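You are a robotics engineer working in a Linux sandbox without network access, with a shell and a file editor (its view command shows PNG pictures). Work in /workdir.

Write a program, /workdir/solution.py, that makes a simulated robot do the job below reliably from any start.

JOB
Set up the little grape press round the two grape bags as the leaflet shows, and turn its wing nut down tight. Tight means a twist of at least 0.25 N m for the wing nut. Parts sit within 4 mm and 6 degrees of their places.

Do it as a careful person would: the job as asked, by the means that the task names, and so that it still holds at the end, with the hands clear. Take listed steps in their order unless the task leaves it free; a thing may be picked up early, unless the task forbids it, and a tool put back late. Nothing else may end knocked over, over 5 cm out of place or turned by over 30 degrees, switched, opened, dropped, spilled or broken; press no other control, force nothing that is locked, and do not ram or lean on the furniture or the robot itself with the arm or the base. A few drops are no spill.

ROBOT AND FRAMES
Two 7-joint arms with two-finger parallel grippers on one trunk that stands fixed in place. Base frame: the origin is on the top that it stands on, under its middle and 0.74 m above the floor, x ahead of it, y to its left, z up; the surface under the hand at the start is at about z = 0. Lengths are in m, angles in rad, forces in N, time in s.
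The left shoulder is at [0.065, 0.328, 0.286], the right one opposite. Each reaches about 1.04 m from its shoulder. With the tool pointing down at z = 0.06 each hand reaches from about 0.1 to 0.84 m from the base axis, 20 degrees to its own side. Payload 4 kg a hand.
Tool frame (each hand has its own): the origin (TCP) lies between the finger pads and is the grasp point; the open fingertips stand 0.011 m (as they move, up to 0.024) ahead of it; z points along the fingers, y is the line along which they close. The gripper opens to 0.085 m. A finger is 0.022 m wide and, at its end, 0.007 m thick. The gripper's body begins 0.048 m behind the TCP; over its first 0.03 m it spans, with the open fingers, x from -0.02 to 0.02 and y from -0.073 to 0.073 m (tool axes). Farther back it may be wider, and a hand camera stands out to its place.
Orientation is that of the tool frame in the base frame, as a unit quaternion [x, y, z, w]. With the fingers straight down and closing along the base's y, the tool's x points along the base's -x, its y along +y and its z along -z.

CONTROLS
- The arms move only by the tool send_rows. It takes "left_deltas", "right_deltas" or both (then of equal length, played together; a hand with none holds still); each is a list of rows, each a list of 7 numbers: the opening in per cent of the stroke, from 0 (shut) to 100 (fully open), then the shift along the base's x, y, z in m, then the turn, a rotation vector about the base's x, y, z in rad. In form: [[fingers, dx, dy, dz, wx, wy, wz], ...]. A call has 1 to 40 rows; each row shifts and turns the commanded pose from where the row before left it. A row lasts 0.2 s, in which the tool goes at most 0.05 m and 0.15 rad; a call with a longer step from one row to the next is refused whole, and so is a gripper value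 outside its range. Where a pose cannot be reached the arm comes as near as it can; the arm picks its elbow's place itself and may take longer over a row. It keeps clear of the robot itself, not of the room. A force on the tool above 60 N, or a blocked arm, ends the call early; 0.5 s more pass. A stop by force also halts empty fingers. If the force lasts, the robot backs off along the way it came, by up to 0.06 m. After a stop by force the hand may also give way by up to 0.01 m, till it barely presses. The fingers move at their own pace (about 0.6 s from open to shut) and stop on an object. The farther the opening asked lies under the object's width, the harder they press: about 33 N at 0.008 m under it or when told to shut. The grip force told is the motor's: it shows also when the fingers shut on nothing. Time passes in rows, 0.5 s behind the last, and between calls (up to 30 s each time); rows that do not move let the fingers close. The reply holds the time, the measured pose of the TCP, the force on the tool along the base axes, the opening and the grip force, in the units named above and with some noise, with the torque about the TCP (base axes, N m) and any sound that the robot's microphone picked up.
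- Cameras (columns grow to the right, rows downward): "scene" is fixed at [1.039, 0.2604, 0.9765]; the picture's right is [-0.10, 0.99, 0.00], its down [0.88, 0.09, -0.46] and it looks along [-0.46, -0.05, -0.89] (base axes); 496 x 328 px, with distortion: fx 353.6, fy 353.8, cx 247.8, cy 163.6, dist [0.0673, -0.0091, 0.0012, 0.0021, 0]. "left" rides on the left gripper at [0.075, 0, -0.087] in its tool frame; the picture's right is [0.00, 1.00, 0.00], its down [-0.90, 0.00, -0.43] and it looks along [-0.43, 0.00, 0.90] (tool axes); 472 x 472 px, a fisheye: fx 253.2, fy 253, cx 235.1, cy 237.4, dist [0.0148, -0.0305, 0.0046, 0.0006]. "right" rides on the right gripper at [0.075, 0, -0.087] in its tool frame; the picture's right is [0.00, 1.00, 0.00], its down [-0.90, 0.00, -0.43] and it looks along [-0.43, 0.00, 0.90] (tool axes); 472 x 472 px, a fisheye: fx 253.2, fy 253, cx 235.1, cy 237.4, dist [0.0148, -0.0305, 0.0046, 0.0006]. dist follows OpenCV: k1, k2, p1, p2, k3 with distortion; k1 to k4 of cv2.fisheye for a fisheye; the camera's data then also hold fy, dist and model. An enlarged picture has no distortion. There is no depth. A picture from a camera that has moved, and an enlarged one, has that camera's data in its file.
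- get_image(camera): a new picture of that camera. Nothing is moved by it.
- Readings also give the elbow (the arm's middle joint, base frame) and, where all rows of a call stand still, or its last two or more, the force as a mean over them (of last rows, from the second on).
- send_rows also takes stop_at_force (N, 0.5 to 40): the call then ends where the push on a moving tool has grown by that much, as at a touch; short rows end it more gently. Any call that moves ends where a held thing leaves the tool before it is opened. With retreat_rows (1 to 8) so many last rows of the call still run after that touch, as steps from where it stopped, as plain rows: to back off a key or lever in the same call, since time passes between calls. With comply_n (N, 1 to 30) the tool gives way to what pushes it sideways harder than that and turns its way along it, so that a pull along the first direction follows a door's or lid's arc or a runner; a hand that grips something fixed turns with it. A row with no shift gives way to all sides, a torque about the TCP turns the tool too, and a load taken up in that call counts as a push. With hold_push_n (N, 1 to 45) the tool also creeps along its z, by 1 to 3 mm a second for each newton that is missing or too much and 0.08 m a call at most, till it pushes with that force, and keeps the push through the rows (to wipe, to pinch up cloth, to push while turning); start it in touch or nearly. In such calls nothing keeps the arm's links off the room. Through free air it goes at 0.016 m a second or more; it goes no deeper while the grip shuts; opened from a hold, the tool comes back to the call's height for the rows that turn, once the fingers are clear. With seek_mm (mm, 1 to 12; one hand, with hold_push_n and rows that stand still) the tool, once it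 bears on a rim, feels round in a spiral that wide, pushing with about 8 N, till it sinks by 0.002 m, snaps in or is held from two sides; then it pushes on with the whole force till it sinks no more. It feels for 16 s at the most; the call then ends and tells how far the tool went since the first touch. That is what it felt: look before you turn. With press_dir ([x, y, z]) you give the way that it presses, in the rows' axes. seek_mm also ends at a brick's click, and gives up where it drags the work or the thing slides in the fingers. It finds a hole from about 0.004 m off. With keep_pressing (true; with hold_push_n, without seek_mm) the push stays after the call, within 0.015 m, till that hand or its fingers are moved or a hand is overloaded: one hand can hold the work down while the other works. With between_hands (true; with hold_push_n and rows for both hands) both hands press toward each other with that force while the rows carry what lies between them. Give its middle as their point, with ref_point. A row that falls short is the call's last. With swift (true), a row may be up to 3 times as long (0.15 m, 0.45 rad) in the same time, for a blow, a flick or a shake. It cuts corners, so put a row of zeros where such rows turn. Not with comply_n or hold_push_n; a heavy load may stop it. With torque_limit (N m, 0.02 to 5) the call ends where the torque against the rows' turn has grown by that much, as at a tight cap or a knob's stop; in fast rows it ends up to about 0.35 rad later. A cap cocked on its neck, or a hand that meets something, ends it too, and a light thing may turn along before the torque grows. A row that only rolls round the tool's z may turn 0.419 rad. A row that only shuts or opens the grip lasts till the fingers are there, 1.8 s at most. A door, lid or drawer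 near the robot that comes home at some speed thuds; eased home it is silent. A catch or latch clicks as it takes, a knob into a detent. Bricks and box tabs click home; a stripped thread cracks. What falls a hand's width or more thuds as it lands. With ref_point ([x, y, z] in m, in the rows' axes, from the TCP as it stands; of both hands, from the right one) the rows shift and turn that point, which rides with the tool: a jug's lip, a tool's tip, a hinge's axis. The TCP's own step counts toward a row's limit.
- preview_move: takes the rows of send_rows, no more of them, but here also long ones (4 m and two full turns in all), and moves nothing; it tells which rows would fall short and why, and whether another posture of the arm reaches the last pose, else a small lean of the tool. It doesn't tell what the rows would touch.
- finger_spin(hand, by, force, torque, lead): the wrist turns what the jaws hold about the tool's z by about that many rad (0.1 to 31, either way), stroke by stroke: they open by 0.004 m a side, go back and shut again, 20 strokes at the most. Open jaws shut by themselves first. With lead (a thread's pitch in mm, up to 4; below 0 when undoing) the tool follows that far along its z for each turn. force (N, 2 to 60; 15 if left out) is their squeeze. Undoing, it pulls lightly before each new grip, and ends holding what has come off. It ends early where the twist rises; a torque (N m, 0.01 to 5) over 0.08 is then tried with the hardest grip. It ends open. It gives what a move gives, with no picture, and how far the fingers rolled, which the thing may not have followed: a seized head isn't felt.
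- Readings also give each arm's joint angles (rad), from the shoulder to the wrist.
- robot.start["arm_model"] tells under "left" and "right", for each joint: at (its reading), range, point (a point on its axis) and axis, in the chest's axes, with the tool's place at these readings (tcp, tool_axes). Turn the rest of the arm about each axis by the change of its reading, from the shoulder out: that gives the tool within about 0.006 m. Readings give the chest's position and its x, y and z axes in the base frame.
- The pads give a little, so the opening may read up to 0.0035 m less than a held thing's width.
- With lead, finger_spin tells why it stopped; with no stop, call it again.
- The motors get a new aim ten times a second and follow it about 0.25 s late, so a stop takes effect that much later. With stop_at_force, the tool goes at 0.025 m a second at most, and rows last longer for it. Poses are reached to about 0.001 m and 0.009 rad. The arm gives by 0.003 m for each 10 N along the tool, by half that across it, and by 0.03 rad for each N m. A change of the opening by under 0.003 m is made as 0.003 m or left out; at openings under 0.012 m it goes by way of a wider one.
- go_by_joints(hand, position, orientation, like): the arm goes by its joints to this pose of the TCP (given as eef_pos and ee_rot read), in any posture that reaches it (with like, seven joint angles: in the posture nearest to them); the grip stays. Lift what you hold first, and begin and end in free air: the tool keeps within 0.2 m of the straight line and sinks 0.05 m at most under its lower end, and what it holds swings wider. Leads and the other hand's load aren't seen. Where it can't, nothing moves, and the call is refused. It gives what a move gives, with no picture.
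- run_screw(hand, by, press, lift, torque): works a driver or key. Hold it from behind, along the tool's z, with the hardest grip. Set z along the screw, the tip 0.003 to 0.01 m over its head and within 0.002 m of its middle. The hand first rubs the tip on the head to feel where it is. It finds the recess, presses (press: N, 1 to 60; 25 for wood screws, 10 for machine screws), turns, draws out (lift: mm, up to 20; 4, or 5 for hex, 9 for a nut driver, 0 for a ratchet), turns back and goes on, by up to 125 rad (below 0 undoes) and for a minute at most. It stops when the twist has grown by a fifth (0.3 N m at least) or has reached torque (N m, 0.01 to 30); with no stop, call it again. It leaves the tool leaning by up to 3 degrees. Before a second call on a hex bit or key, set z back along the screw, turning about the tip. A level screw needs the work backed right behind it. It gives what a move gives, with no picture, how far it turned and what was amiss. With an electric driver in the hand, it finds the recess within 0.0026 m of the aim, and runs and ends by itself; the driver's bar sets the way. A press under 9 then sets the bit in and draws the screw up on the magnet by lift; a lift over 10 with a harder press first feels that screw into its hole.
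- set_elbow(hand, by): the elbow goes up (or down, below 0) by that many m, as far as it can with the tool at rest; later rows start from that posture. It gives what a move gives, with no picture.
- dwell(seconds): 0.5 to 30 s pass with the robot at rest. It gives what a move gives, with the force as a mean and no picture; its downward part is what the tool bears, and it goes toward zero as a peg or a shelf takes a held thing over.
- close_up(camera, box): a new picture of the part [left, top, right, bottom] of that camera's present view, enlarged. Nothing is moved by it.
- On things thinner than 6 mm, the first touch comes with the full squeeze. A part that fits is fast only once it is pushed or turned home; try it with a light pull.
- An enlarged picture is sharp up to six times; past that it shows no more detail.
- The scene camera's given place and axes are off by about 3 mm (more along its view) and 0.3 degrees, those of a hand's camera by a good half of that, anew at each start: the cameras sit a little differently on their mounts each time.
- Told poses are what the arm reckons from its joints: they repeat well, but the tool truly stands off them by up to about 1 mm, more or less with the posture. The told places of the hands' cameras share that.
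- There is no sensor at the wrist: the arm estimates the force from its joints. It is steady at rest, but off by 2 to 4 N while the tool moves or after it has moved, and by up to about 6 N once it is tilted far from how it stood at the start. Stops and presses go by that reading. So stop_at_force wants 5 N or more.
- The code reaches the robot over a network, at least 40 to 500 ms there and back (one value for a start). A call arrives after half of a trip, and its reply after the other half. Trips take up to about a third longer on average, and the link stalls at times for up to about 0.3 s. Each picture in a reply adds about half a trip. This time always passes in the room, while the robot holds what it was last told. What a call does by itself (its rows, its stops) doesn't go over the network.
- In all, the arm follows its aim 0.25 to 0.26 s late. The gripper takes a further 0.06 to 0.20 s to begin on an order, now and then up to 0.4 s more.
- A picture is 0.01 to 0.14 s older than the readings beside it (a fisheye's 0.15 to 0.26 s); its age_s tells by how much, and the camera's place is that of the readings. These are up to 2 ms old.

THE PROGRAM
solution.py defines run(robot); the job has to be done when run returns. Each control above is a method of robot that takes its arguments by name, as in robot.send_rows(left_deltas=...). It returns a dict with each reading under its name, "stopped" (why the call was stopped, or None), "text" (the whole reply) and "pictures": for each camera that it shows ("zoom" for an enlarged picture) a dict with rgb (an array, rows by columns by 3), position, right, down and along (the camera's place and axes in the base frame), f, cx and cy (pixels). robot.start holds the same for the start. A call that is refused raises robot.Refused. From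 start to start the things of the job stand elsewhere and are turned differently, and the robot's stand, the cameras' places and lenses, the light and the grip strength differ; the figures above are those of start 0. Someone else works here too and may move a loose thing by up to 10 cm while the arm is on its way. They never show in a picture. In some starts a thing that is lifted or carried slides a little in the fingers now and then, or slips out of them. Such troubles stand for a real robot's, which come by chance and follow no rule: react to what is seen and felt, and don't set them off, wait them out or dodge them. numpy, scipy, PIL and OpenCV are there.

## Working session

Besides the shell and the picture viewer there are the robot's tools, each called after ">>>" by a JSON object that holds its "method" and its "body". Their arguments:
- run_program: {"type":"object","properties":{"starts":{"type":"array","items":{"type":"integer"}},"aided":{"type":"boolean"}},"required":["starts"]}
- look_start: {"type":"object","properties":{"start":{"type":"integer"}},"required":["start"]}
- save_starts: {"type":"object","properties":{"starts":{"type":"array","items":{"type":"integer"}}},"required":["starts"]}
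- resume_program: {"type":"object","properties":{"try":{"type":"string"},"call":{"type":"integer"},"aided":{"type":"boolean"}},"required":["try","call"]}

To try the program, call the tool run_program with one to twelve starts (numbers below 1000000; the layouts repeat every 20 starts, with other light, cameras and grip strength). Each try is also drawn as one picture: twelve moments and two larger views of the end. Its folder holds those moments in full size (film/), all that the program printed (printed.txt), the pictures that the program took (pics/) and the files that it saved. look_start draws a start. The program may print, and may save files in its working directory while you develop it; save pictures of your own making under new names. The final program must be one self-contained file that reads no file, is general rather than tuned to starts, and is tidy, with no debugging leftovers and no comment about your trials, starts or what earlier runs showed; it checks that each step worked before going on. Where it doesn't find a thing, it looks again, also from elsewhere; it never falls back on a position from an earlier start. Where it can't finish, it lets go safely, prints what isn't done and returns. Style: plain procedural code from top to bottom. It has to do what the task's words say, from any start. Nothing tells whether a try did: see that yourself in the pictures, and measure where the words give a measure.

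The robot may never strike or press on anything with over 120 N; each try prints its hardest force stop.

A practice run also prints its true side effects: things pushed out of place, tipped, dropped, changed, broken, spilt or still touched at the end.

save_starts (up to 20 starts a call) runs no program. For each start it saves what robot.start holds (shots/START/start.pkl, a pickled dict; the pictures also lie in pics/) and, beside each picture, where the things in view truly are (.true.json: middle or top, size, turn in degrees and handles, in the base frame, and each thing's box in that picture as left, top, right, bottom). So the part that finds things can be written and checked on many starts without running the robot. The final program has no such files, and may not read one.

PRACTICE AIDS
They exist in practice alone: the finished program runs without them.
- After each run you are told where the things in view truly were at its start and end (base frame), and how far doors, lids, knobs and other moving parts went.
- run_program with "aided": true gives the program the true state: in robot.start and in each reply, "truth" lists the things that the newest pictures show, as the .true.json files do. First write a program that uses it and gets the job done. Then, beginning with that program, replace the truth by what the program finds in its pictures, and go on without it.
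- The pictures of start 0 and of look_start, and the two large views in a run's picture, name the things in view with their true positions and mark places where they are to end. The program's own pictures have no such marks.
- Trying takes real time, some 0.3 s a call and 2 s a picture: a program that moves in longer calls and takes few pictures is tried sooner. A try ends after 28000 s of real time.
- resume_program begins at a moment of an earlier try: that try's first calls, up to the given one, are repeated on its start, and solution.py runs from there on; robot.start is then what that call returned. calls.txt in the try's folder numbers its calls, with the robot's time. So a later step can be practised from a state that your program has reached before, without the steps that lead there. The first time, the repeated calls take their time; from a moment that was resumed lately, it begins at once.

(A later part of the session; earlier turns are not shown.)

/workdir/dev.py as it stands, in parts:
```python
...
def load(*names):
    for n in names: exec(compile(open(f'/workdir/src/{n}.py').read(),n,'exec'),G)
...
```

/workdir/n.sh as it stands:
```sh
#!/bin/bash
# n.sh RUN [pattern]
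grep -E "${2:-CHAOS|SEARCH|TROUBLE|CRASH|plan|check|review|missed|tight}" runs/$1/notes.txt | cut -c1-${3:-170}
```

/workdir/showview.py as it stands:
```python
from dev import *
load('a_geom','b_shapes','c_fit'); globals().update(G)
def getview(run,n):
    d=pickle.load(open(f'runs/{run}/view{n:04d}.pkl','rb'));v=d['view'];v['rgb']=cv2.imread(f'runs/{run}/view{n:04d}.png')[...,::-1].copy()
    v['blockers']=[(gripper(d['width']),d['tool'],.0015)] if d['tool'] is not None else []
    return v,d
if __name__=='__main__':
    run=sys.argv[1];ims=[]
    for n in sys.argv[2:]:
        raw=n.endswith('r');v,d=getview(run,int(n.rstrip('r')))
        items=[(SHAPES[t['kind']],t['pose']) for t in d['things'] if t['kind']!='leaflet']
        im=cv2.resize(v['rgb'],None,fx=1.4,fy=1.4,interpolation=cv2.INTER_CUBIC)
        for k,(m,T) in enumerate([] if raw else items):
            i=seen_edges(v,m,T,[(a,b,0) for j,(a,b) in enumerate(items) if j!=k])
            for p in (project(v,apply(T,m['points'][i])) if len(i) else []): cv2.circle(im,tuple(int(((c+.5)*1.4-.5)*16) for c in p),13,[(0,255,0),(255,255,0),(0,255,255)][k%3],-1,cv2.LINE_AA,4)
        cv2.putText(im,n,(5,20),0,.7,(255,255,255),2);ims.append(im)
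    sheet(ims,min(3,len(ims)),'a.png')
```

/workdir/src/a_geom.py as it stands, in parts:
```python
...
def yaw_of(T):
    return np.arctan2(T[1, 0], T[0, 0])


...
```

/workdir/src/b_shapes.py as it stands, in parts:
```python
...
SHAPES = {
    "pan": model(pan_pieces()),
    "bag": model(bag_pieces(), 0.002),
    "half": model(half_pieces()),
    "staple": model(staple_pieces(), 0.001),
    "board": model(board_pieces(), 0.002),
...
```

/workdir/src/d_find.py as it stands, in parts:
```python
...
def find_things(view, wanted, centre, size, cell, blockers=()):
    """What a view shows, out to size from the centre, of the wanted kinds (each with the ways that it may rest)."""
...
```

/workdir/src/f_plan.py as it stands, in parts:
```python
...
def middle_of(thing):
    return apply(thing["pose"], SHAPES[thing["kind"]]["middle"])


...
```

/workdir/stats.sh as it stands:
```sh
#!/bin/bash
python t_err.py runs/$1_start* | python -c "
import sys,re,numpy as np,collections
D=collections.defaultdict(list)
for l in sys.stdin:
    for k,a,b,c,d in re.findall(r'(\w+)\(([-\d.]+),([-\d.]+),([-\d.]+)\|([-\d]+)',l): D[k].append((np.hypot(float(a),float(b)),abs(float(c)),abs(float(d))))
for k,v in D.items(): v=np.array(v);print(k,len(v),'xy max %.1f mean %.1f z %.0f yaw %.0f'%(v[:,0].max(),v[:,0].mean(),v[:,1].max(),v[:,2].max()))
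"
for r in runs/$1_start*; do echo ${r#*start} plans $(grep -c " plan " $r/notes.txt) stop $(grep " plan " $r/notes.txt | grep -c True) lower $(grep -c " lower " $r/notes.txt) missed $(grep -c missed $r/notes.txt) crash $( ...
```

>>> {"method": "run_program", "body": {"starts": [125,126,140,141,142,143,144,149], "aided": true}}

```text
start 125: the program ran to its end; ended at 1614 s after 555 calls; force stops 0; side effects: none; picture: runs/033_start125/film.png
truly, at the start (base frame, m): press pan middle [0.399, 0.136, 0.105], turned -132.0 degrees; basket half middle [0.174, 0.033, 0.05], turned -153.0 degrees; staple middle [0.522, -0.086, 0.033], turned 135.0 degrees; grape bag middle [0.252, -0.075, 0.025], turned 34.0 degrees; press board middle [0.357, -0.192, 0.015], turned 133.0 degrees; press block middle [0.329, -0.005, 0.011], turned -45.0 degrees; press block middle [0.486, -0.021, 0.011], turned -122.0 degrees; basket half middle [0.538, 0.37, 0.05], turned 62.0 degrees; staple middle [0.581, -0.027, 0.033], turned 135.0 degrees; grape bag middle [0.716, 0.431, 0.025], turned -164.0 degrees; press board middle [0.76, 0.322, 0.015], turned -111.0 degrees; press block middle [0.662, 0.151, 0.011], turned 152.0 degrees; press block middle [0.802, 0.198, 0.011], turned -105.0 degrees; thrust plate middle [-0.074, -0.181, 0.013], turned -159.0 degrees; wing nut middle [0.647, 0.541, 0.017], turned -89.0 degrees; leaflet middle [0.375, 0.518, 0.133], turned 49.0 degrees
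truly, at the end (base frame, m): press pan middle [0.399, 0.136, 0.105], turned -132.0 degrees; basket half middle [0.38, 0.155, 0.09], turned 47.0 degrees; staple middle [0.351, 0.066, 0.128], turned -133.0 degrees; press board middle [0.386, 0.151, 0.105], turned 47.0 degrees; press block middle [0.429, 0.15, 0.131], turned -43.0 degrees; press block middle [0.429, 0.108, 0.153], turned 47.0 degrees; basket half middle [0.438, 0.101, 0.09], turned -133.0 degrees; staple middle [0.467, 0.191, 0.128], turned 47.0 degrees; press board middle [0.433, 0.106, 0.105], turned -133.0 degrees; press block middle [0.39, 0.108, 0.131], turned 137.0 degrees; press block middle [0.388, 0.147, 0.153], turned 47.0 degrees; thrust plate middle [0.409, 0.128, 0.177], turned 155.0 degrees; wing nut middle [0.409, 0.128, 0.207], turned -157.0 degrees; leaflet middle [0.375, 0.518, 0.133], turned 49.0 degrees
Trouble: stopped in row 5 (right hand): the held thing left the tool; the commanded pose is now the measured one
Trouble: stopped in row 14 (right hand): the held thing left the tool; the commanded pose is now the measured one
Trouble: the right hand fell short of its goal
Trouble: the right hand fell short of its goal
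Trouble: the right hand fell short of its goal
Trouble: stopped in row 17 (left hand): the held thing left the tool; the commanded pose is now the measured one
The press is set up and its wing nut is tight.

start 126: the program ran to its end; ended at 1262 s after 517 calls; force stops 0; side effects: none; picture: runs/033_start126/film.png
truly, at the start (base frame, m): press pan middle [0.363, 0.289, 0.105], turned 178.0 degrees; basket half middle [0.266, 0.048, 0.05], turned -83.0 degrees; staple middle [0.58, 0.258, 0.033], turned 180.0 degrees; grape bag middle [0.419, 0.087, 0.025], turned -122.0 degrees; press board middle [0.461, -0.05, 0.015], turned 97.0 degrees; press block middle [0.533, 0.174, 0.011], turned -50.0 degrees; press block middle [0.574, -0.002, 0.011], turned -125.0 degrees; basket half middle [0.318, 0.658, 0.05], turned -90.0 degrees; staple middle [0.58, 0.342, 0.033], turned 180.0 degrees; grape bag middle [0.418, 0.519, 0.025], turned -123.0 degrees; press board middle [0.489, 0.655, 0.015], turned -91.0 degrees; press block middle [0.582, 0.481, 0.011], turned 52.0 degrees; press block middle [0.618, 0.633, 0.011], turned -96.0 degrees; thrust plate middle [0.198, -0.138, 0.013], turned -83.0 degrees; wing nut middle [0.393, 0.817, 0.017], turned 128.0 degrees; leaflet middle [0.073, 0.629, 0.133], turned 92.0 degrees
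truly, at the end (base frame, m): press pan middle [0.363, 0.289, 0.105], turned 178.0 degrees; basket half middle [0.365, 0.316, 0.09], turned -3.0 degrees; staple middle [0.278, 0.281, 0.128], turned 177.0 degrees; press board middle [0.362, 0.246, 0.105], turned 177.0 degrees; press block middle [0.365, 0.305, 0.153], turned -3.0 degrees; press block middle [0.392, 0.275, 0.131], turned 87.0 degrees; basket half middle [0.361, 0.238, 0.09], turned 177.0 degrees; staple middle [0.447, 0.273, 0.128], turned 177.0 degrees; press board middle [0.365, 0.309, 0.105], turned -3.0 degrees; press block middle [0.335, 0.28, 0.131], turned -93.0 degrees; press block middle [0.362, 0.248, 0.153], turned -4.0 degrees; thrust plate middle [0.363, 0.277, 0.177], turned 94.0 degrees; wing nut middle [0.363, 0.277, 0.207], turned 115.0 degrees; leaflet middle [0.073, 0.629, 0.133], turned 92.0 degrees; back board middle [0.3, -0.895, 0.07], turned 90.0 degrees
Trouble: stopped in row 6 (left hand): the held thing left the tool; the commanded pose is now the measured one
Trouble: stopped in row 7 (left hand): the held thing left the tool; the commanded pose is now the measured one
Trouble: the staple cannot be taken up
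Trouble: stopped in row 16 (left hand): the held thing left the tool; the commanded pose is now the measured one
The press is set up and its wing nut is tight.

start 140: the program ran to its end; ended at 1038 s after 460 calls; force stops 0; side effects: none; picture: runs/033_start140/film.png
truly, at the start (base frame, m): press pan middle [0.424, 0.157, 0.105], turned 49.0 degrees; basket half middle [0.154, -0.015, 0.05], turned -134.0 degrees; staple middle [0.522, -0.016, 0.033], turned 135.0 degrees; grape bag middle [0.287, -0.071, 0.025], turned 128.0 degrees; press board middle [0.186, -0.253, 0.015], turned -156.0 degrees; press block middle [0.369, -0.146, 0.011], turned 81.0 degrees; press block middle [0.353, -0.002, 0.011], turned 156.0 degrees; basket half middle [0.548, 0.444, 0.05], turned -127.0 degrees; staple middle [0.581, 0.044, 0.033], turned 135.0 degrees; grape bag middle [0.648, 0.178, 0.025], turned 141.0 degrees; press board middle [0.706, 0.285, 0.015], turned -54.0 degrees; press block middle [0.861, 0.313, 0.011], turned -11.0 degrees; press block middle [0.729, 0.435, 0.011], turned -175.0 degrees; thrust plate middle [0.138, 0.166, 0.013], turned 132.0 degrees; wing nut middle [0.58, 0.306, 0.017], turned -44.0 degrees; leaflet middle [0.344, 0.551, 0.133], turned 49.0 degrees
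truly, at the end (base frame, m): press pan middle [0.424, 0.157, 0.105], turned 49.0 degrees; basket half middle [0.386, 0.192, 0.09], turned 48.0 degrees; staple middle [0.472, 0.229, 0.128], turned 48.0 degrees; press board middle [0.438, 0.145, 0.105], turned -132.0 degrees; press block middle [0.396, 0.145, 0.131], turned 138.0 degrees; press block middle [0.434, 0.187, 0.131], turned 137.0 degrees; basket half middle [0.444, 0.14, 0.09], turned -132.0 degrees; staple middle [0.359, 0.103, 0.128], turned 48.0 degrees; press board middle [0.392, 0.187, 0.105], turned 47.0 degrees; press block middle [0.393, 0.186, 0.153], turned 45.0 degrees; press block middle [0.436, 0.146, 0.153], turned 46.0 degrees; thrust plate middle [0.414, 0.165, 0.177], turned 180.0 degrees; wing nut middle [0.415, 0.166, 0.207], turned 166.0 degrees; leaflet middle [0.344, 0.551, 0.133], turned 49.0 degrees
Trouble: stopped in row 10 (left hand): the held thing left the tool; the commanded pose is now the measured one
The press is set up and its wing nut is tight.

start 141: the program ran to its end; ended at 1140 s after 465 calls; force stops 0; side effects: none; picture: runs/033_start141/film.png
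truly, at the start (base frame, m): press pan middle [0.423, 0.113, 0.105], turned 57.0 degrees; basket half middle [0.203, 0.019, 0.05], turned 135.0 degrees; staple middle [0.522, -0.086, 0.033], turned 135.0 degrees; grape bag middle [0.285, -0.16, 0.025], turned -20.0 degrees; press board middle [0.19, -0.254, 0.015], turned -3.0 degrees; press block middle [0.363, -0.208, 0.011], turned 30.0 degrees; press block middle [0.298, -0.319, 0.011], turned 11.0 degrees; basket half middle [0.633, 0.495, 0.05], turned -127.0 degrees; staple middle [0.581, -0.027, 0.033], turned 135.0 degrees; grape bag middle [0.536, 0.329, 0.025], turned 130.0 degrees; press board middle [0.716, 0.223, 0.015], turned 36.0 degrees; press block middle [0.63, 0.162, 0.011], turned 120.0 degrees; press block middle [0.774, 0.174, 0.011], turned 41.0 degrees; thrust plate middle [0.097, -0.115, 0.013], turned -155.0 degrees; wing nut middle [0.654, 0.35, 0.017], turned -92.0 degrees; leaflet middle [0.373, 0.495, 0.133], turned 43.0 degrees
truly, at the end (base frame, m): press pan middle [0.423, 0.113, 0.105], turned 57.0 degrees; basket half middle [0.38, 0.141, 0.09], turned 58.0 degrees; staple middle [0.459, 0.192, 0.128], turned 57.0 degrees; press board middle [0.44, 0.103, 0.105], turned -123.0 degrees; press block middle [0.429, 0.143, 0.131], turned 147.0 degrees; press block middle [0.397, 0.095, 0.131], turned -33.0 degrees; basket half middle [0.446, 0.099, 0.09], turned -122.0 degrees; staple middle [0.368, 0.048, 0.128], turned 56.0 degrees; press board middle [0.386, 0.138, 0.105], turned 56.0 degrees; press block middle [0.389, 0.136, 0.153], turned 56.0 degrees; press block middle [0.436, 0.104, 0.153], turned -123.0 degrees; thrust plate middle [0.412, 0.119, 0.177], turned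 -98.0 degrees; wing nut middle [0.413, 0.12, 0.207], turned -162.0 degrees; leaflet middle [0.373, 0.495, 0.133], turned 43.0 degrees
The press is set up and its wing nut is tight.

start 142: the program ran to its end; ended at 1343 s after 511 calls; force stops 0; side effects: none; picture: runs/033_start142/film.png
truly, at the start (base frame, m): press pan middle [0.305, 0.293, 0.105], turned 97.0 degrees; basket half middle [0.105, 0.074, 0.05], turned -89.0 degrees; staple middle [0.48, 0.258, 0.033], turned 180.0 degrees; grape bag middle [0.267, 0.095, 0.025], turned 75.0 degrees; press board middle [0.292, -0.074, 0.015], turned -99.0 degrees; press block middle [0.426, 0.085, 0.011], turned -107.0 degrees; press block middle [0.403, -0.065, 0.011], turned 36.0 degrees; basket half middle [0.155, 0.527, 0.05], turned 86.0 degrees; staple middle [0.48, 0.342, 0.033], turned 180.0 degrees; grape bag middle [0.379, 0.534, 0.025], turned 14.0 degrees; press board middle [0.388, 0.675, 0.015], turned 64.0 degrees; press block middle [0.505, 0.442, 0.011], turned -110.0 degrees; press block middle [0.503, 0.678, 0.011], turned -36.0 degrees; thrust plate middle [0.141, -0.132, 0.013], turned -26.0 degrees; wing nut middle [0.211, 0.739, 0.017], turned -29.0 degrees
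truly, at the end (base frame, m): press pan middle [0.305, 0.293, 0.105], turned 96.0 degrees; basket half middle [0.332, 0.297, 0.09], turned -83.0 degrees; staple middle [0.284, 0.376, 0.128], turned -82.0 degrees; press board middle [0.26, 0.286, 0.105], turned 99.0 degrees; press block middle [0.29, 0.321, 0.131], turned 7.0 degrees; press block middle [0.296, 0.262, 0.131], turned -174.0 degrees; basket half middle [0.255, 0.287, 0.09], turned 97.0 degrees; staple middle [0.303, 0.207, 0.128], turned -83.0 degrees; press board middle [0.325, 0.296, 0.105], turned -83.0 degrees; press block middle [0.264, 0.289, 0.153], turned -85.0 degrees; press block middle [0.322, 0.295, 0.153], turned -85.0 degrees; thrust plate middle [0.293, 0.293, 0.177], turned 67.0 degrees; wing nut middle [0.293, 0.292, 0.207], turned -151.0 degrees; leaflet middle [0.001, 0.654, 0.133], turned 90.0 degrees; back board middle [0.2, -0.895, 0.07], turned 90.0 degrees; side board middle [0.25, -0.895, 0.053], turned 90.0 degrees
Trouble: no free way for the right hand
Trouble: the half is not where it was
The press is set up and its wing nut is tight.

start 143: the program ran to its end; ended at 1268 s after 481 calls; force stops 0; side effects: none; picture: runs/033_start143/film.png
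truly, at the start (base frame, m): press pan middle [0.377, 0.201, 0.105], turned -134.0 degrees; basket half middle [0.134, 0.116, 0.05], turned -128.0 degrees; staple middle [0.522, -0.016, 0.033], turned 135.0 degrees; grape bag middle [0.27, 0.045, 0.025], turned -85.0 degrees; press board middle [0.312, -0.145, 0.015], turned 128.0 degrees; press block middle [0.358, -0.048, 0.011], turned 165.0 degrees; press block middle [0.219, -0.3, 0.011], turned -103.0 degrees; basket half middle [0.49, 0.38, 0.05], turned 138.0 degrees; staple middle [0.581, 0.044, 0.033], turned 135.0 degrees; grape bag middle [0.614, 0.247, 0.025], turned -154.0 degrees; press board middle [0.7, 0.349, 0.015], turned 116.0 degrees; press block middle [0.622, 0.466, 0.011], turned -129.0 degrees; press block middle [0.83, 0.415, 0.011], turned -38.0 degrees; thrust plate middle [0.142, -0.206, 0.013], turned 1.0 degrees; wing nut middle [0.689, 0.595, 0.017], turned -58.0 degrees; leaflet middle [0.353, 0.575, 0.133], turned 48.0 degrees
truly, at the end (base frame, m): press pan middle [0.377, 0.201, 0.105], turned -134.0 degrees; basket half middle [0.414, 0.165, 0.09], turned -134.0 degrees; staple middle [0.445, 0.253, 0.128], turned -134.0 degrees; press board middle [0.363, 0.214, 0.105], turned 47.0 degrees; press block middle [0.365, 0.171, 0.131], turned 136.0 degrees; press block middle [0.407, 0.172, 0.153], turned -134.0 degrees; basket half middle [0.358, 0.219, 0.09], turned 46.0 degrees; staple middle [0.327, 0.131, 0.128], turned -134.0 degrees; press board middle [0.41, 0.17, 0.105], turned -135.0 degrees; press block middle [0.405, 0.214, 0.131], turned 136.0 degrees; press block middle [0.364, 0.212, 0.153], turned 46.0 degrees; thrust plate middle [0.386, 0.193, 0.177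], turned -132.0 degrees; wing nut middle [0.386, 0.192, 0.207], turned -20.0 degrees; leaflet middle [0.353, 0.575, 0.133], turned 48.0 degrees
Trouble: stopped in row 20 (left hand): the held thing left the tool; the commanded pose is now the measured one
Trouble: stopped in row 16 (left hand): the held thing left the tool; the commanded pose is now the measured one
The press is set up and its wing nut is tight.

start 144: the program ran to its end; ended at 1113 s after 456 calls; force stops 0; side effects: none; picture: runs/033_start144/film.png
truly, at the start (base frame, m): press pan middle [0.474, 0.111, 0.105], turned 39.0 degrees; basket half middle [0.165, 0.058, 0.05], turned -162.0 degrees; staple middle [0.557, -0.051, 0.033], turned 135.0 degrees; grape bag middle [0.329, -0.093, 0.025], turned -85.0 degrees; press board middle [0.208, -0.148, 0.015], turned 46.0 degrees; press block middle [0.515, -0.126, 0.011], turned -83.0 degrees; press block middle [0.427, -0.183, 0.011], turned 108.0 degrees; basket half middle [0.568, 0.393, 0.05], turned 48.0 degrees; staple middle [0.617, 0.008, 0.033], turned 135.0 degrees; grape bag middle [0.681, 0.204, 0.025], turned 84.0 degrees; press board middle [0.678, 0.341, 0.015], turned 38.0 degrees; press block middle [0.712, 0.049, 0.011], turned 43.0 degrees; press block middle [0.795, 0.315, 0.011], turned 122.0 degrees; thrust plate middle [0.018, -0.149, 0.013], turned -87.0 degrees; wing nut middle [0.744, 0.521, 0.017], turned -58.0 degrees; leaflet middle [0.432, 0.505, 0.133], turned 45.0 degrees
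truly, at the end (base frame, m): press pan middle [0.474, 0.111, 0.105], turned 39.0 degrees; basket half middle [0.492, 0.09, 0.09], turned -140.0 degrees; staple middle [0.531, 0.175, 0.128], turned 41.0 degrees; press board middle [0.445, 0.143, 0.105], turned 40.0 degrees; press block middle [0.447, 0.141, 0.153], turned -140.0 degrees; press block middle [0.489, 0.137, 0.131], turned -50.0 degrees; basket half middle [0.441, 0.15, 0.09], turned 40.0 degrees; staple middle [0.401, 0.066, 0.128], turned 40.0 degrees; press board middle [0.486, 0.095, 0.105], turned -141.0 degrees; press block middle [0.443, 0.103, 0.131], turned -51.0 degrees; press block middle [0.485, 0.098, 0.153], turned 40.0 degrees; thrust plate middle [0.466, 0.119, 0.177], turned 132.0 degrees; wing nut middle [0.466, 0.12, 0.207], turned -164.0 degrees
The press is set up and its wing nut is tight.

start 149: the program ran to its end; ended at 1105 s after 439 calls; force stops 0; side effects: none; picture: runs/033_start149/film.png
truly, at the start (base frame, m): press pan middle [0.426, 0.14, 0.105], turned 45.0 degrees; basket half middle [0.15, 0.076, 0.05], turned 101.0 degrees; staple middle [0.522, -0.016, 0.033], turned 135.0 degrees; grape bag middle [0.32, -0.021, 0.025], turned 169.0 degrees; press board middle [0.238, -0.161, 0.015], turned 36.0 degrees; press block middle [0.439, -0.09, 0.011], turned -46.0 degrees; press block middle [0.358, -0.166, 0.011], turned 52.0 degrees; basket half middle [0.514, 0.436, 0.05], turned -135.0 degrees; staple middle [0.581, 0.044, 0.033], turned 135.0 degrees; grape bag middle [0.585, 0.271, 0.025], turned -149.0 degrees; press board middle [0.783, 0.271, 0.015], turned 45.0 degrees; press block middle [0.468, 0.301, 0.011], turned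 -44.0 degrees; press block middle [0.698, 0.394, 0.011], turned -125.0 degrees; thrust plate middle [0.08, -0.111, 0.013], turned 106.0 degrees; wing nut middle [0.659, 0.569, 0.017], turned 151.0 degrees; leaflet middle [0.384, 0.588, 0.133], turned 52.0 degrees
truly, at the end (base frame, m): press pan middle [0.426, 0.14, 0.105], turned 45.0 degrees; basket half middle [0.39, 0.176, 0.09], turned 45.0 degrees; staple middle [0.478, 0.208, 0.128], turned 45.0 degrees; press board middle [0.44, 0.126, 0.105], turned -135.0 degrees; press block middle [0.438, 0.127, 0.153], turned -137.0 degrees; press block middle [0.396, 0.129, 0.131], turned 135.0 degrees; basket half middle [0.445, 0.121, 0.09], turned -135.0 degrees; staple middle [0.358, 0.089, 0.128], turned 45.0 degrees; press board middle [0.395, 0.171, 0.105], turned 44.0 degrees; press block middle [0.396, 0.169, 0.153], turned 42.0 degrees; press block middle [0.438, 0.169, 0.131], turned 134.0 degrees; thrust plate middle [0.416, 0.148, 0.177], turned 147.0 degrees; wing nut middle [0.417, 0.148, 0.207], turned -14.0 degrees; leaflet middle [0.384, 0.588, 0.133], turned 52.0 degrees
The press is set up and its wing nut is tight.
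```

```bash
cd /workdir; ./stats.sh 033; echo; ./n.sh 033_start125 "TROUBLE|SEARCH|plan board|posture|joints" 170 | awk '/TROUBLE|SEARCH|plan/ {print prev2; print prev; print} {prev2=prev; prev=$0}' | uniq | head -50
```

```text
bag 16 xy max 1.5 mean 0.8 z 0 yaw 1
hal 16 xy max 1.6 mean 0.9 z 0 yaw 1
sta 16 xy max 2.1 mean 1.3 z 0 yaw 2
boa 16 xy max 3.1 mean 1.2 z 0 yaw 2
blo 32 xy max 3.0 mean 1.2 z 0 yaw 2
pla 8 xy max 1.8 mean 1.1 z 0 yaw 0
nut 8 xy max 0.9 mean 0.7 z 0 yaw 0
125 plans 20 stop 1 lower 14 missed 0 crash 0 plate 0.84 plate 0.84 nut 0.87
126 plans 22 stop 0 lower 14 missed 0 crash 0 half 0.78 staple 0.79 staple 0.79 board 0.89
140 plans 15 stop 0 lower 14 missed 0 crash 0 block 0.9
141 plans 17 stop 0 lower 15 missed 0 crash 0
142 plans 17 stop 0 lower 16 missed 0 crash 0 half 0.75
143 plans 17 stop 0 lower 14 missed 0 crash 0 half 0.73 block 0.85
144 plans 14 stop 0 lower 16 missed 0 crash 0
149 plans 14 stop 0 lower 14 missed 0 crash 0

[151] joints left [-0.352, 0.014, 0.469, 0.015, -0.176, 0.006, 0.191]
[151] posture [-0.354, 0.014, 0.469, 0.015, -0.175, 0.008, 0.186]
[160] plan board left 3.6 [0.73, 0.336, 0.0] 0.04 [-0.082, 0.68, 0.063, 0.0, -0.105, 1.282] False
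[170] joints left [-0.38, 0.03, 0.546, 0.016, -0.281, -0.01, 0.269]
[170] posture [-0.378, 0.03, 0.546, 0.015, -0.285, -0.008, 0.274]
[179] plan board left 3.6 [0.38, -0.169, 0.0] 0.04 [-1.071, 0.546, 0.063, 0.0, -0.105, 0.245] False
[312] joints right [-2.495, -0.796, 2.183, -0.022, 0.34, 0.12, -0.548]
[313] posture [-2.705, -0.713, 2.489, -0.012, 0.203, 0.05, -0.365]
[322] TROUBLE stopped in row 5 (right hand): the held thing left the tool; the commanded pose is now the measured one  [-0.078, -0.176, 0.149]
[333] joints left [0.547, 0.152, -0.911, -0.02, 0.436, 0.079, -0.38]
[334] posture [0.121, 0.009, -0.176, -0.004, 0.072, -0.001, -0.061]
[335] SEARCH plate 0.84 [-0.076, -0.184, 0.011] 0 [([-0.076, -0.184, 0.013], -162.0, 0)]
[340] joints right [-2.38, -0.875, 1.99, -0.025, 0.432, 0.192, -0.696]
[341] posture [-2.727, -0.694, 2.52, -0.013, 0.186, 0.053, -0.341]
[350] TROUBLE stopped in row 14 (right hand): the held thing left the tool; the commanded pose is now the measured one  [-0.068, -0.182, 0.173]
[361] joints left [0.497, 0.129, -0.824, -0.021, 0.394, 0.066, -0.341]
[362] posture [0.272, 0.037, -0.419, -0.011, 0.183, 0.015, -0.157]
[363] SEARCH plate 0.84 [-0.069, -0.185, 0.012] 0 [([-0.07, -0.185, 0.013], -166.0, 0)]
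[390] joints right [-1.758, -0.568, 1.531, -0.118, 0.513, 0.175, -0.796]
[391] posture [-2.252, -0.728, 1.532, -0.028, 0.521, 0.183, -0.653]
[392] TROUBLE the right hand fell short of its goal  [0.314, -0.597, 0.382]
[394] joints right [-1.761, -0.554, 1.504, -0.15, 0.51, 0.201, -0.785]
[395] posture [-2.239, -0.67, 1.548, -0.025, 0.493, 0.155, -0.614]
[396] TROUBLE the right hand fell short of its goal  [0.307, -0.601, 0.398]
[398] joints right [-1.763, -0.495, 1.548, -0.181, 0.456, 0.196, -0.71]
[399] posture [-0.002, -0.0, -0.003, 0.001, 0.003, 0.001, -0.004]
[400] TROUBLE the right hand fell short of its goal  [0.3, -0.606, 0.439]
[403] joints left [-0.297, 0.071, 0.721, 0.018, -0.607, 0.103, 0.345]
[404] posture [-0.102, 0.004, 0.239, 0.003, -0.201, 0.017, 0.117]
[413] TROUBLE stopped in row 17 (left hand): the held thing left the tool; the commanded pose is now the measured one  [0.636, 0.463, 0.056]
[420] joints left [0.187, 0.036, -0.459, -0.003, 0.309, 0.017, -0.174]
[420] posture [0.188, 0.043, -0.459, -0.013, 0.309, 0.025, -0.168]
[421] SEARCH nut 0.87 [0.644, 0.482, 0.016] 0 [([0.643, 0.482, 0.017], -122.0, 0)]
```

```bash
cd /workdir && ./n.sh 033_start126 "TROUBLE|SEARCH|plan staple|locate staple|missed|grip|set down" 190 | sed -n '/plan staple/,$p' | head -60; echo; ./n.sh 033_start142 "TROUBLE|SEARCH|plan half|locate half|missed|set down" 190
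```

```text
[136] plan staple left 0.7 [0.581, 0.341, 0.004] 0.054 [0.022, 0.521, 0.094, 0.0, 0.0, -0.049] False
[138] locate staple [((0.97), 143, (2.0)), ((0.97), 143, (2.0))]
[140] locate staple [((0.95), 146, (1.2)), ((0.94), 146, (1.2))]
[143] grip 0.034 40.9 [0.001, 0.002]
[155] plan staple left 0.9 [0.582, 0.259, 0.004] 0.054 [-0.129, 0.561, 0.092, 0.0, 0.105, 0.101] False
[157] locate staple [((0.89), 144, (1.2)), ((0.9), 144, (1.2))]
[159] locate staple [((0.79), 146, (1.2)), ((0.81), 146, (3.0))]
[162] grip 0.034 40.2 [0.001, 0.005]
[163] TROUBLE stopped in row 7 (left hand): the held thing left the tool; the commanded pose is now the measured one  [0.584, 0.258, 0.104]
[171] SEARCH staple 0.79 [0.582, 0.258, 0.031] 4 [([0.581, 0.258, 0.033], -179.0, 3), ([0.447, 0.273, 0.128], 177.0, 0)]
[171] plan staple left 0.9 [0.582, 0.258, 0.004] 0.054 [-0.127, 0.561, 0.092, 0.0, 0.105, 0.142] False
[173] locate staple [((0.89), 145, (4.3)), ((0.89), 145, (4.3))]
[175] locate staple [((0.79), 146, (6.2)), ((0.8), 146, (6.2))]
[175] plan staple left 0.9 [0.584, 0.258, 0.004] 0.054 [-0.129, 0.563, 0.092, 0.0, 0.105, 0.109] False
[177] locate staple [((0.79), 146, (5.1)), ((0.78), 146, (5.1))]
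[177] plan staple left 0.9 [0.579, 0.258, 0.004] 0.054 [-0.13, 0.558, 0.092, 0.0, 0.105, 0.125] False
[179] locate staple [((0.74), 144, (1.2)), ((0.72), 144, (1.2))]
[181] locate staple [((0.65), 146, (6.3)), ((0.65), 146, (6.3))]
[181] plan staple left 0.9 [0.584, 0.259, 0.004] 0.054 [-0.127, 0.563, 0.092, 0.0, 0.105, 0.109] False
[183] locate staple [((0.67), 144, (2.3)), ((0.86), 146, (5.3))]
[183] plan staple left 0.9 [0.579, 0.258, 0.004] 0.054 [-0.129, 0.558, 0.092, 0.0, 0.105, 0.139] False
[185] locate staple [((0.79), 144, (1.4)), ((0.79), 144, (1.4))]
[187] locate staple [((0.65), 146, (0.2)), ((0.75), 146, (6.4))]
[187] TROUBLE the staple cannot be taken up  [0.58, 0.259, 0.104]
[195] SEARCH staple 0.79 [0.582, 0.26, 0.031] 7 [([0.581, 0.258, 0.033], -179.0, 3), ([0.447, 0.273, 0.128], 177.0, 0)]
[195] plan staple right 1.3 [0.58, 0.263, 0.004] 0.054 [0.898, 0.711, 0.079, 0.098, -0.248, -0.886] False
[199] locate staple [((0.93), 88, (1.2))]
[201] locate staple [((0.88), 84, (0.9))]
[204] grip 0.034 40.7 [0.001, 0.008]
[223] grip 0.02 40.6 [0.0, 0.006]
[245] grip 0.02 41.1 [0.0, 0.006]
[248] TROUBLE stopped in row 16 (left hand): the held thing left the tool; the commanded pose is now the measured one  [0.434, 0.454, 0.067]
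[256] SEARCH board 0.89 [0.442, 0.527, 0.014] 0 [([0.362, 0.246, 0.105], 177.0, 0), ([0.441, 0.526, 0.015], -54.0, 0)]
[263] grip 0.02 41.0 [0.0, 0.004]
[282] grip 0.022 40.8 [0.001, 0.003]
[302] grip 0.022 40.7 [0.001, 0.008]
[322] grip 0.022 40.3 [0.001, 0.009]
[341] grip 0.022 40.8 [0.0, 0.004]
[360] grip 0.036 40.4 [0.0, 0.006]
[380] grip 0.034 41.1 [0.0, 0.006]

[81] plan half left 1.0 [0.065, 0.074, 0.0] 0.04 [-1.308, 0.355, 0.117, 0.0, 0.314, -0.082] False
[83] locate half [((0.81), 1077, (2.2)), ((0.81), 1077, (2.2))]
[85] locate half [((0.75), 1029, (0.3))]
[100] plan half right 3.2 [0.195, 0.526, 0.0] 0.04 [1.365, 0.668, 0.068, 0.0, -0.628, 0.567] False
[105] locate half [((0.96), 627, (2.3)), ((0.96), 627, (2.4))]
[107] locate half [((0.07), 624, (4.3))]
[107] TROUBLE no free way for the right hand  [0.132, 0.489, 0.138]
[108] plan half left 3.2 [0.194, 0.524, 0.0] 0.04 [1.069, 0.382, 0.102, 0.0, 0.419, -0.328] False
[113] locate half [((0.28), 1062, (3.8))]
[115] locate half [((0.34), 864, (4.5))]
[117] locate half [((0.16), 872, (2.6))]
[119] locate half [((0.27), 990, (5.1))]
[119] TROUBLE the half is not where it was  [0.155, 0.526, 0.276]
[130] SEARCH half 0.75 [0.141, 0.46, 0.049] 0 [([0.332, 0.297, 0.09], -83.0, 0), ([0.141, 0.459, 0.05], 87.0, 0)]
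[130] plan half left 3.2 [0.18, 0.458, 0.0] 0.04 [1.008, 0.318, 0.102, 0.0, 0.419, -0.265] False
[132] locate half [((0.86), 1057, (0.2))]
[134] locate half [((0.78), 906, (0.1))]
```

```bash
cd /workdir && python showview.py 033_start142 113 115 117 && python - <<'E'
from showview import *
load('d_find','e_reach','f_plan'); globals().update(G)
for n in (113,115,117,119):
    v,d=getview('033_start142',n);v['blockers'].append((SHAPES['robot'],np.eye(4),0))
    th=[t for t in d['things'] if t['kind']=='half' and 'step' not in t][0]
    bl=[(SHAPES[t['kind']],t['pose'],0) for t in d['things'] if t is not th and t['kind']!='holder']
    print([(round(t['score'],2),middle_of(t).round(3).tolist(),round(np.degrees(yaw_of(t['pose'])))) for t in find_things(v,{'half':[np.eye(4)]},middle_of(th),.22,.002,bl)])
E
```

```text
[]
[]
[(0.59, [0.143, 0.472, 0.05], 70)]
[(0.58, [0.144, 0.457, 0.05], 90)]
```

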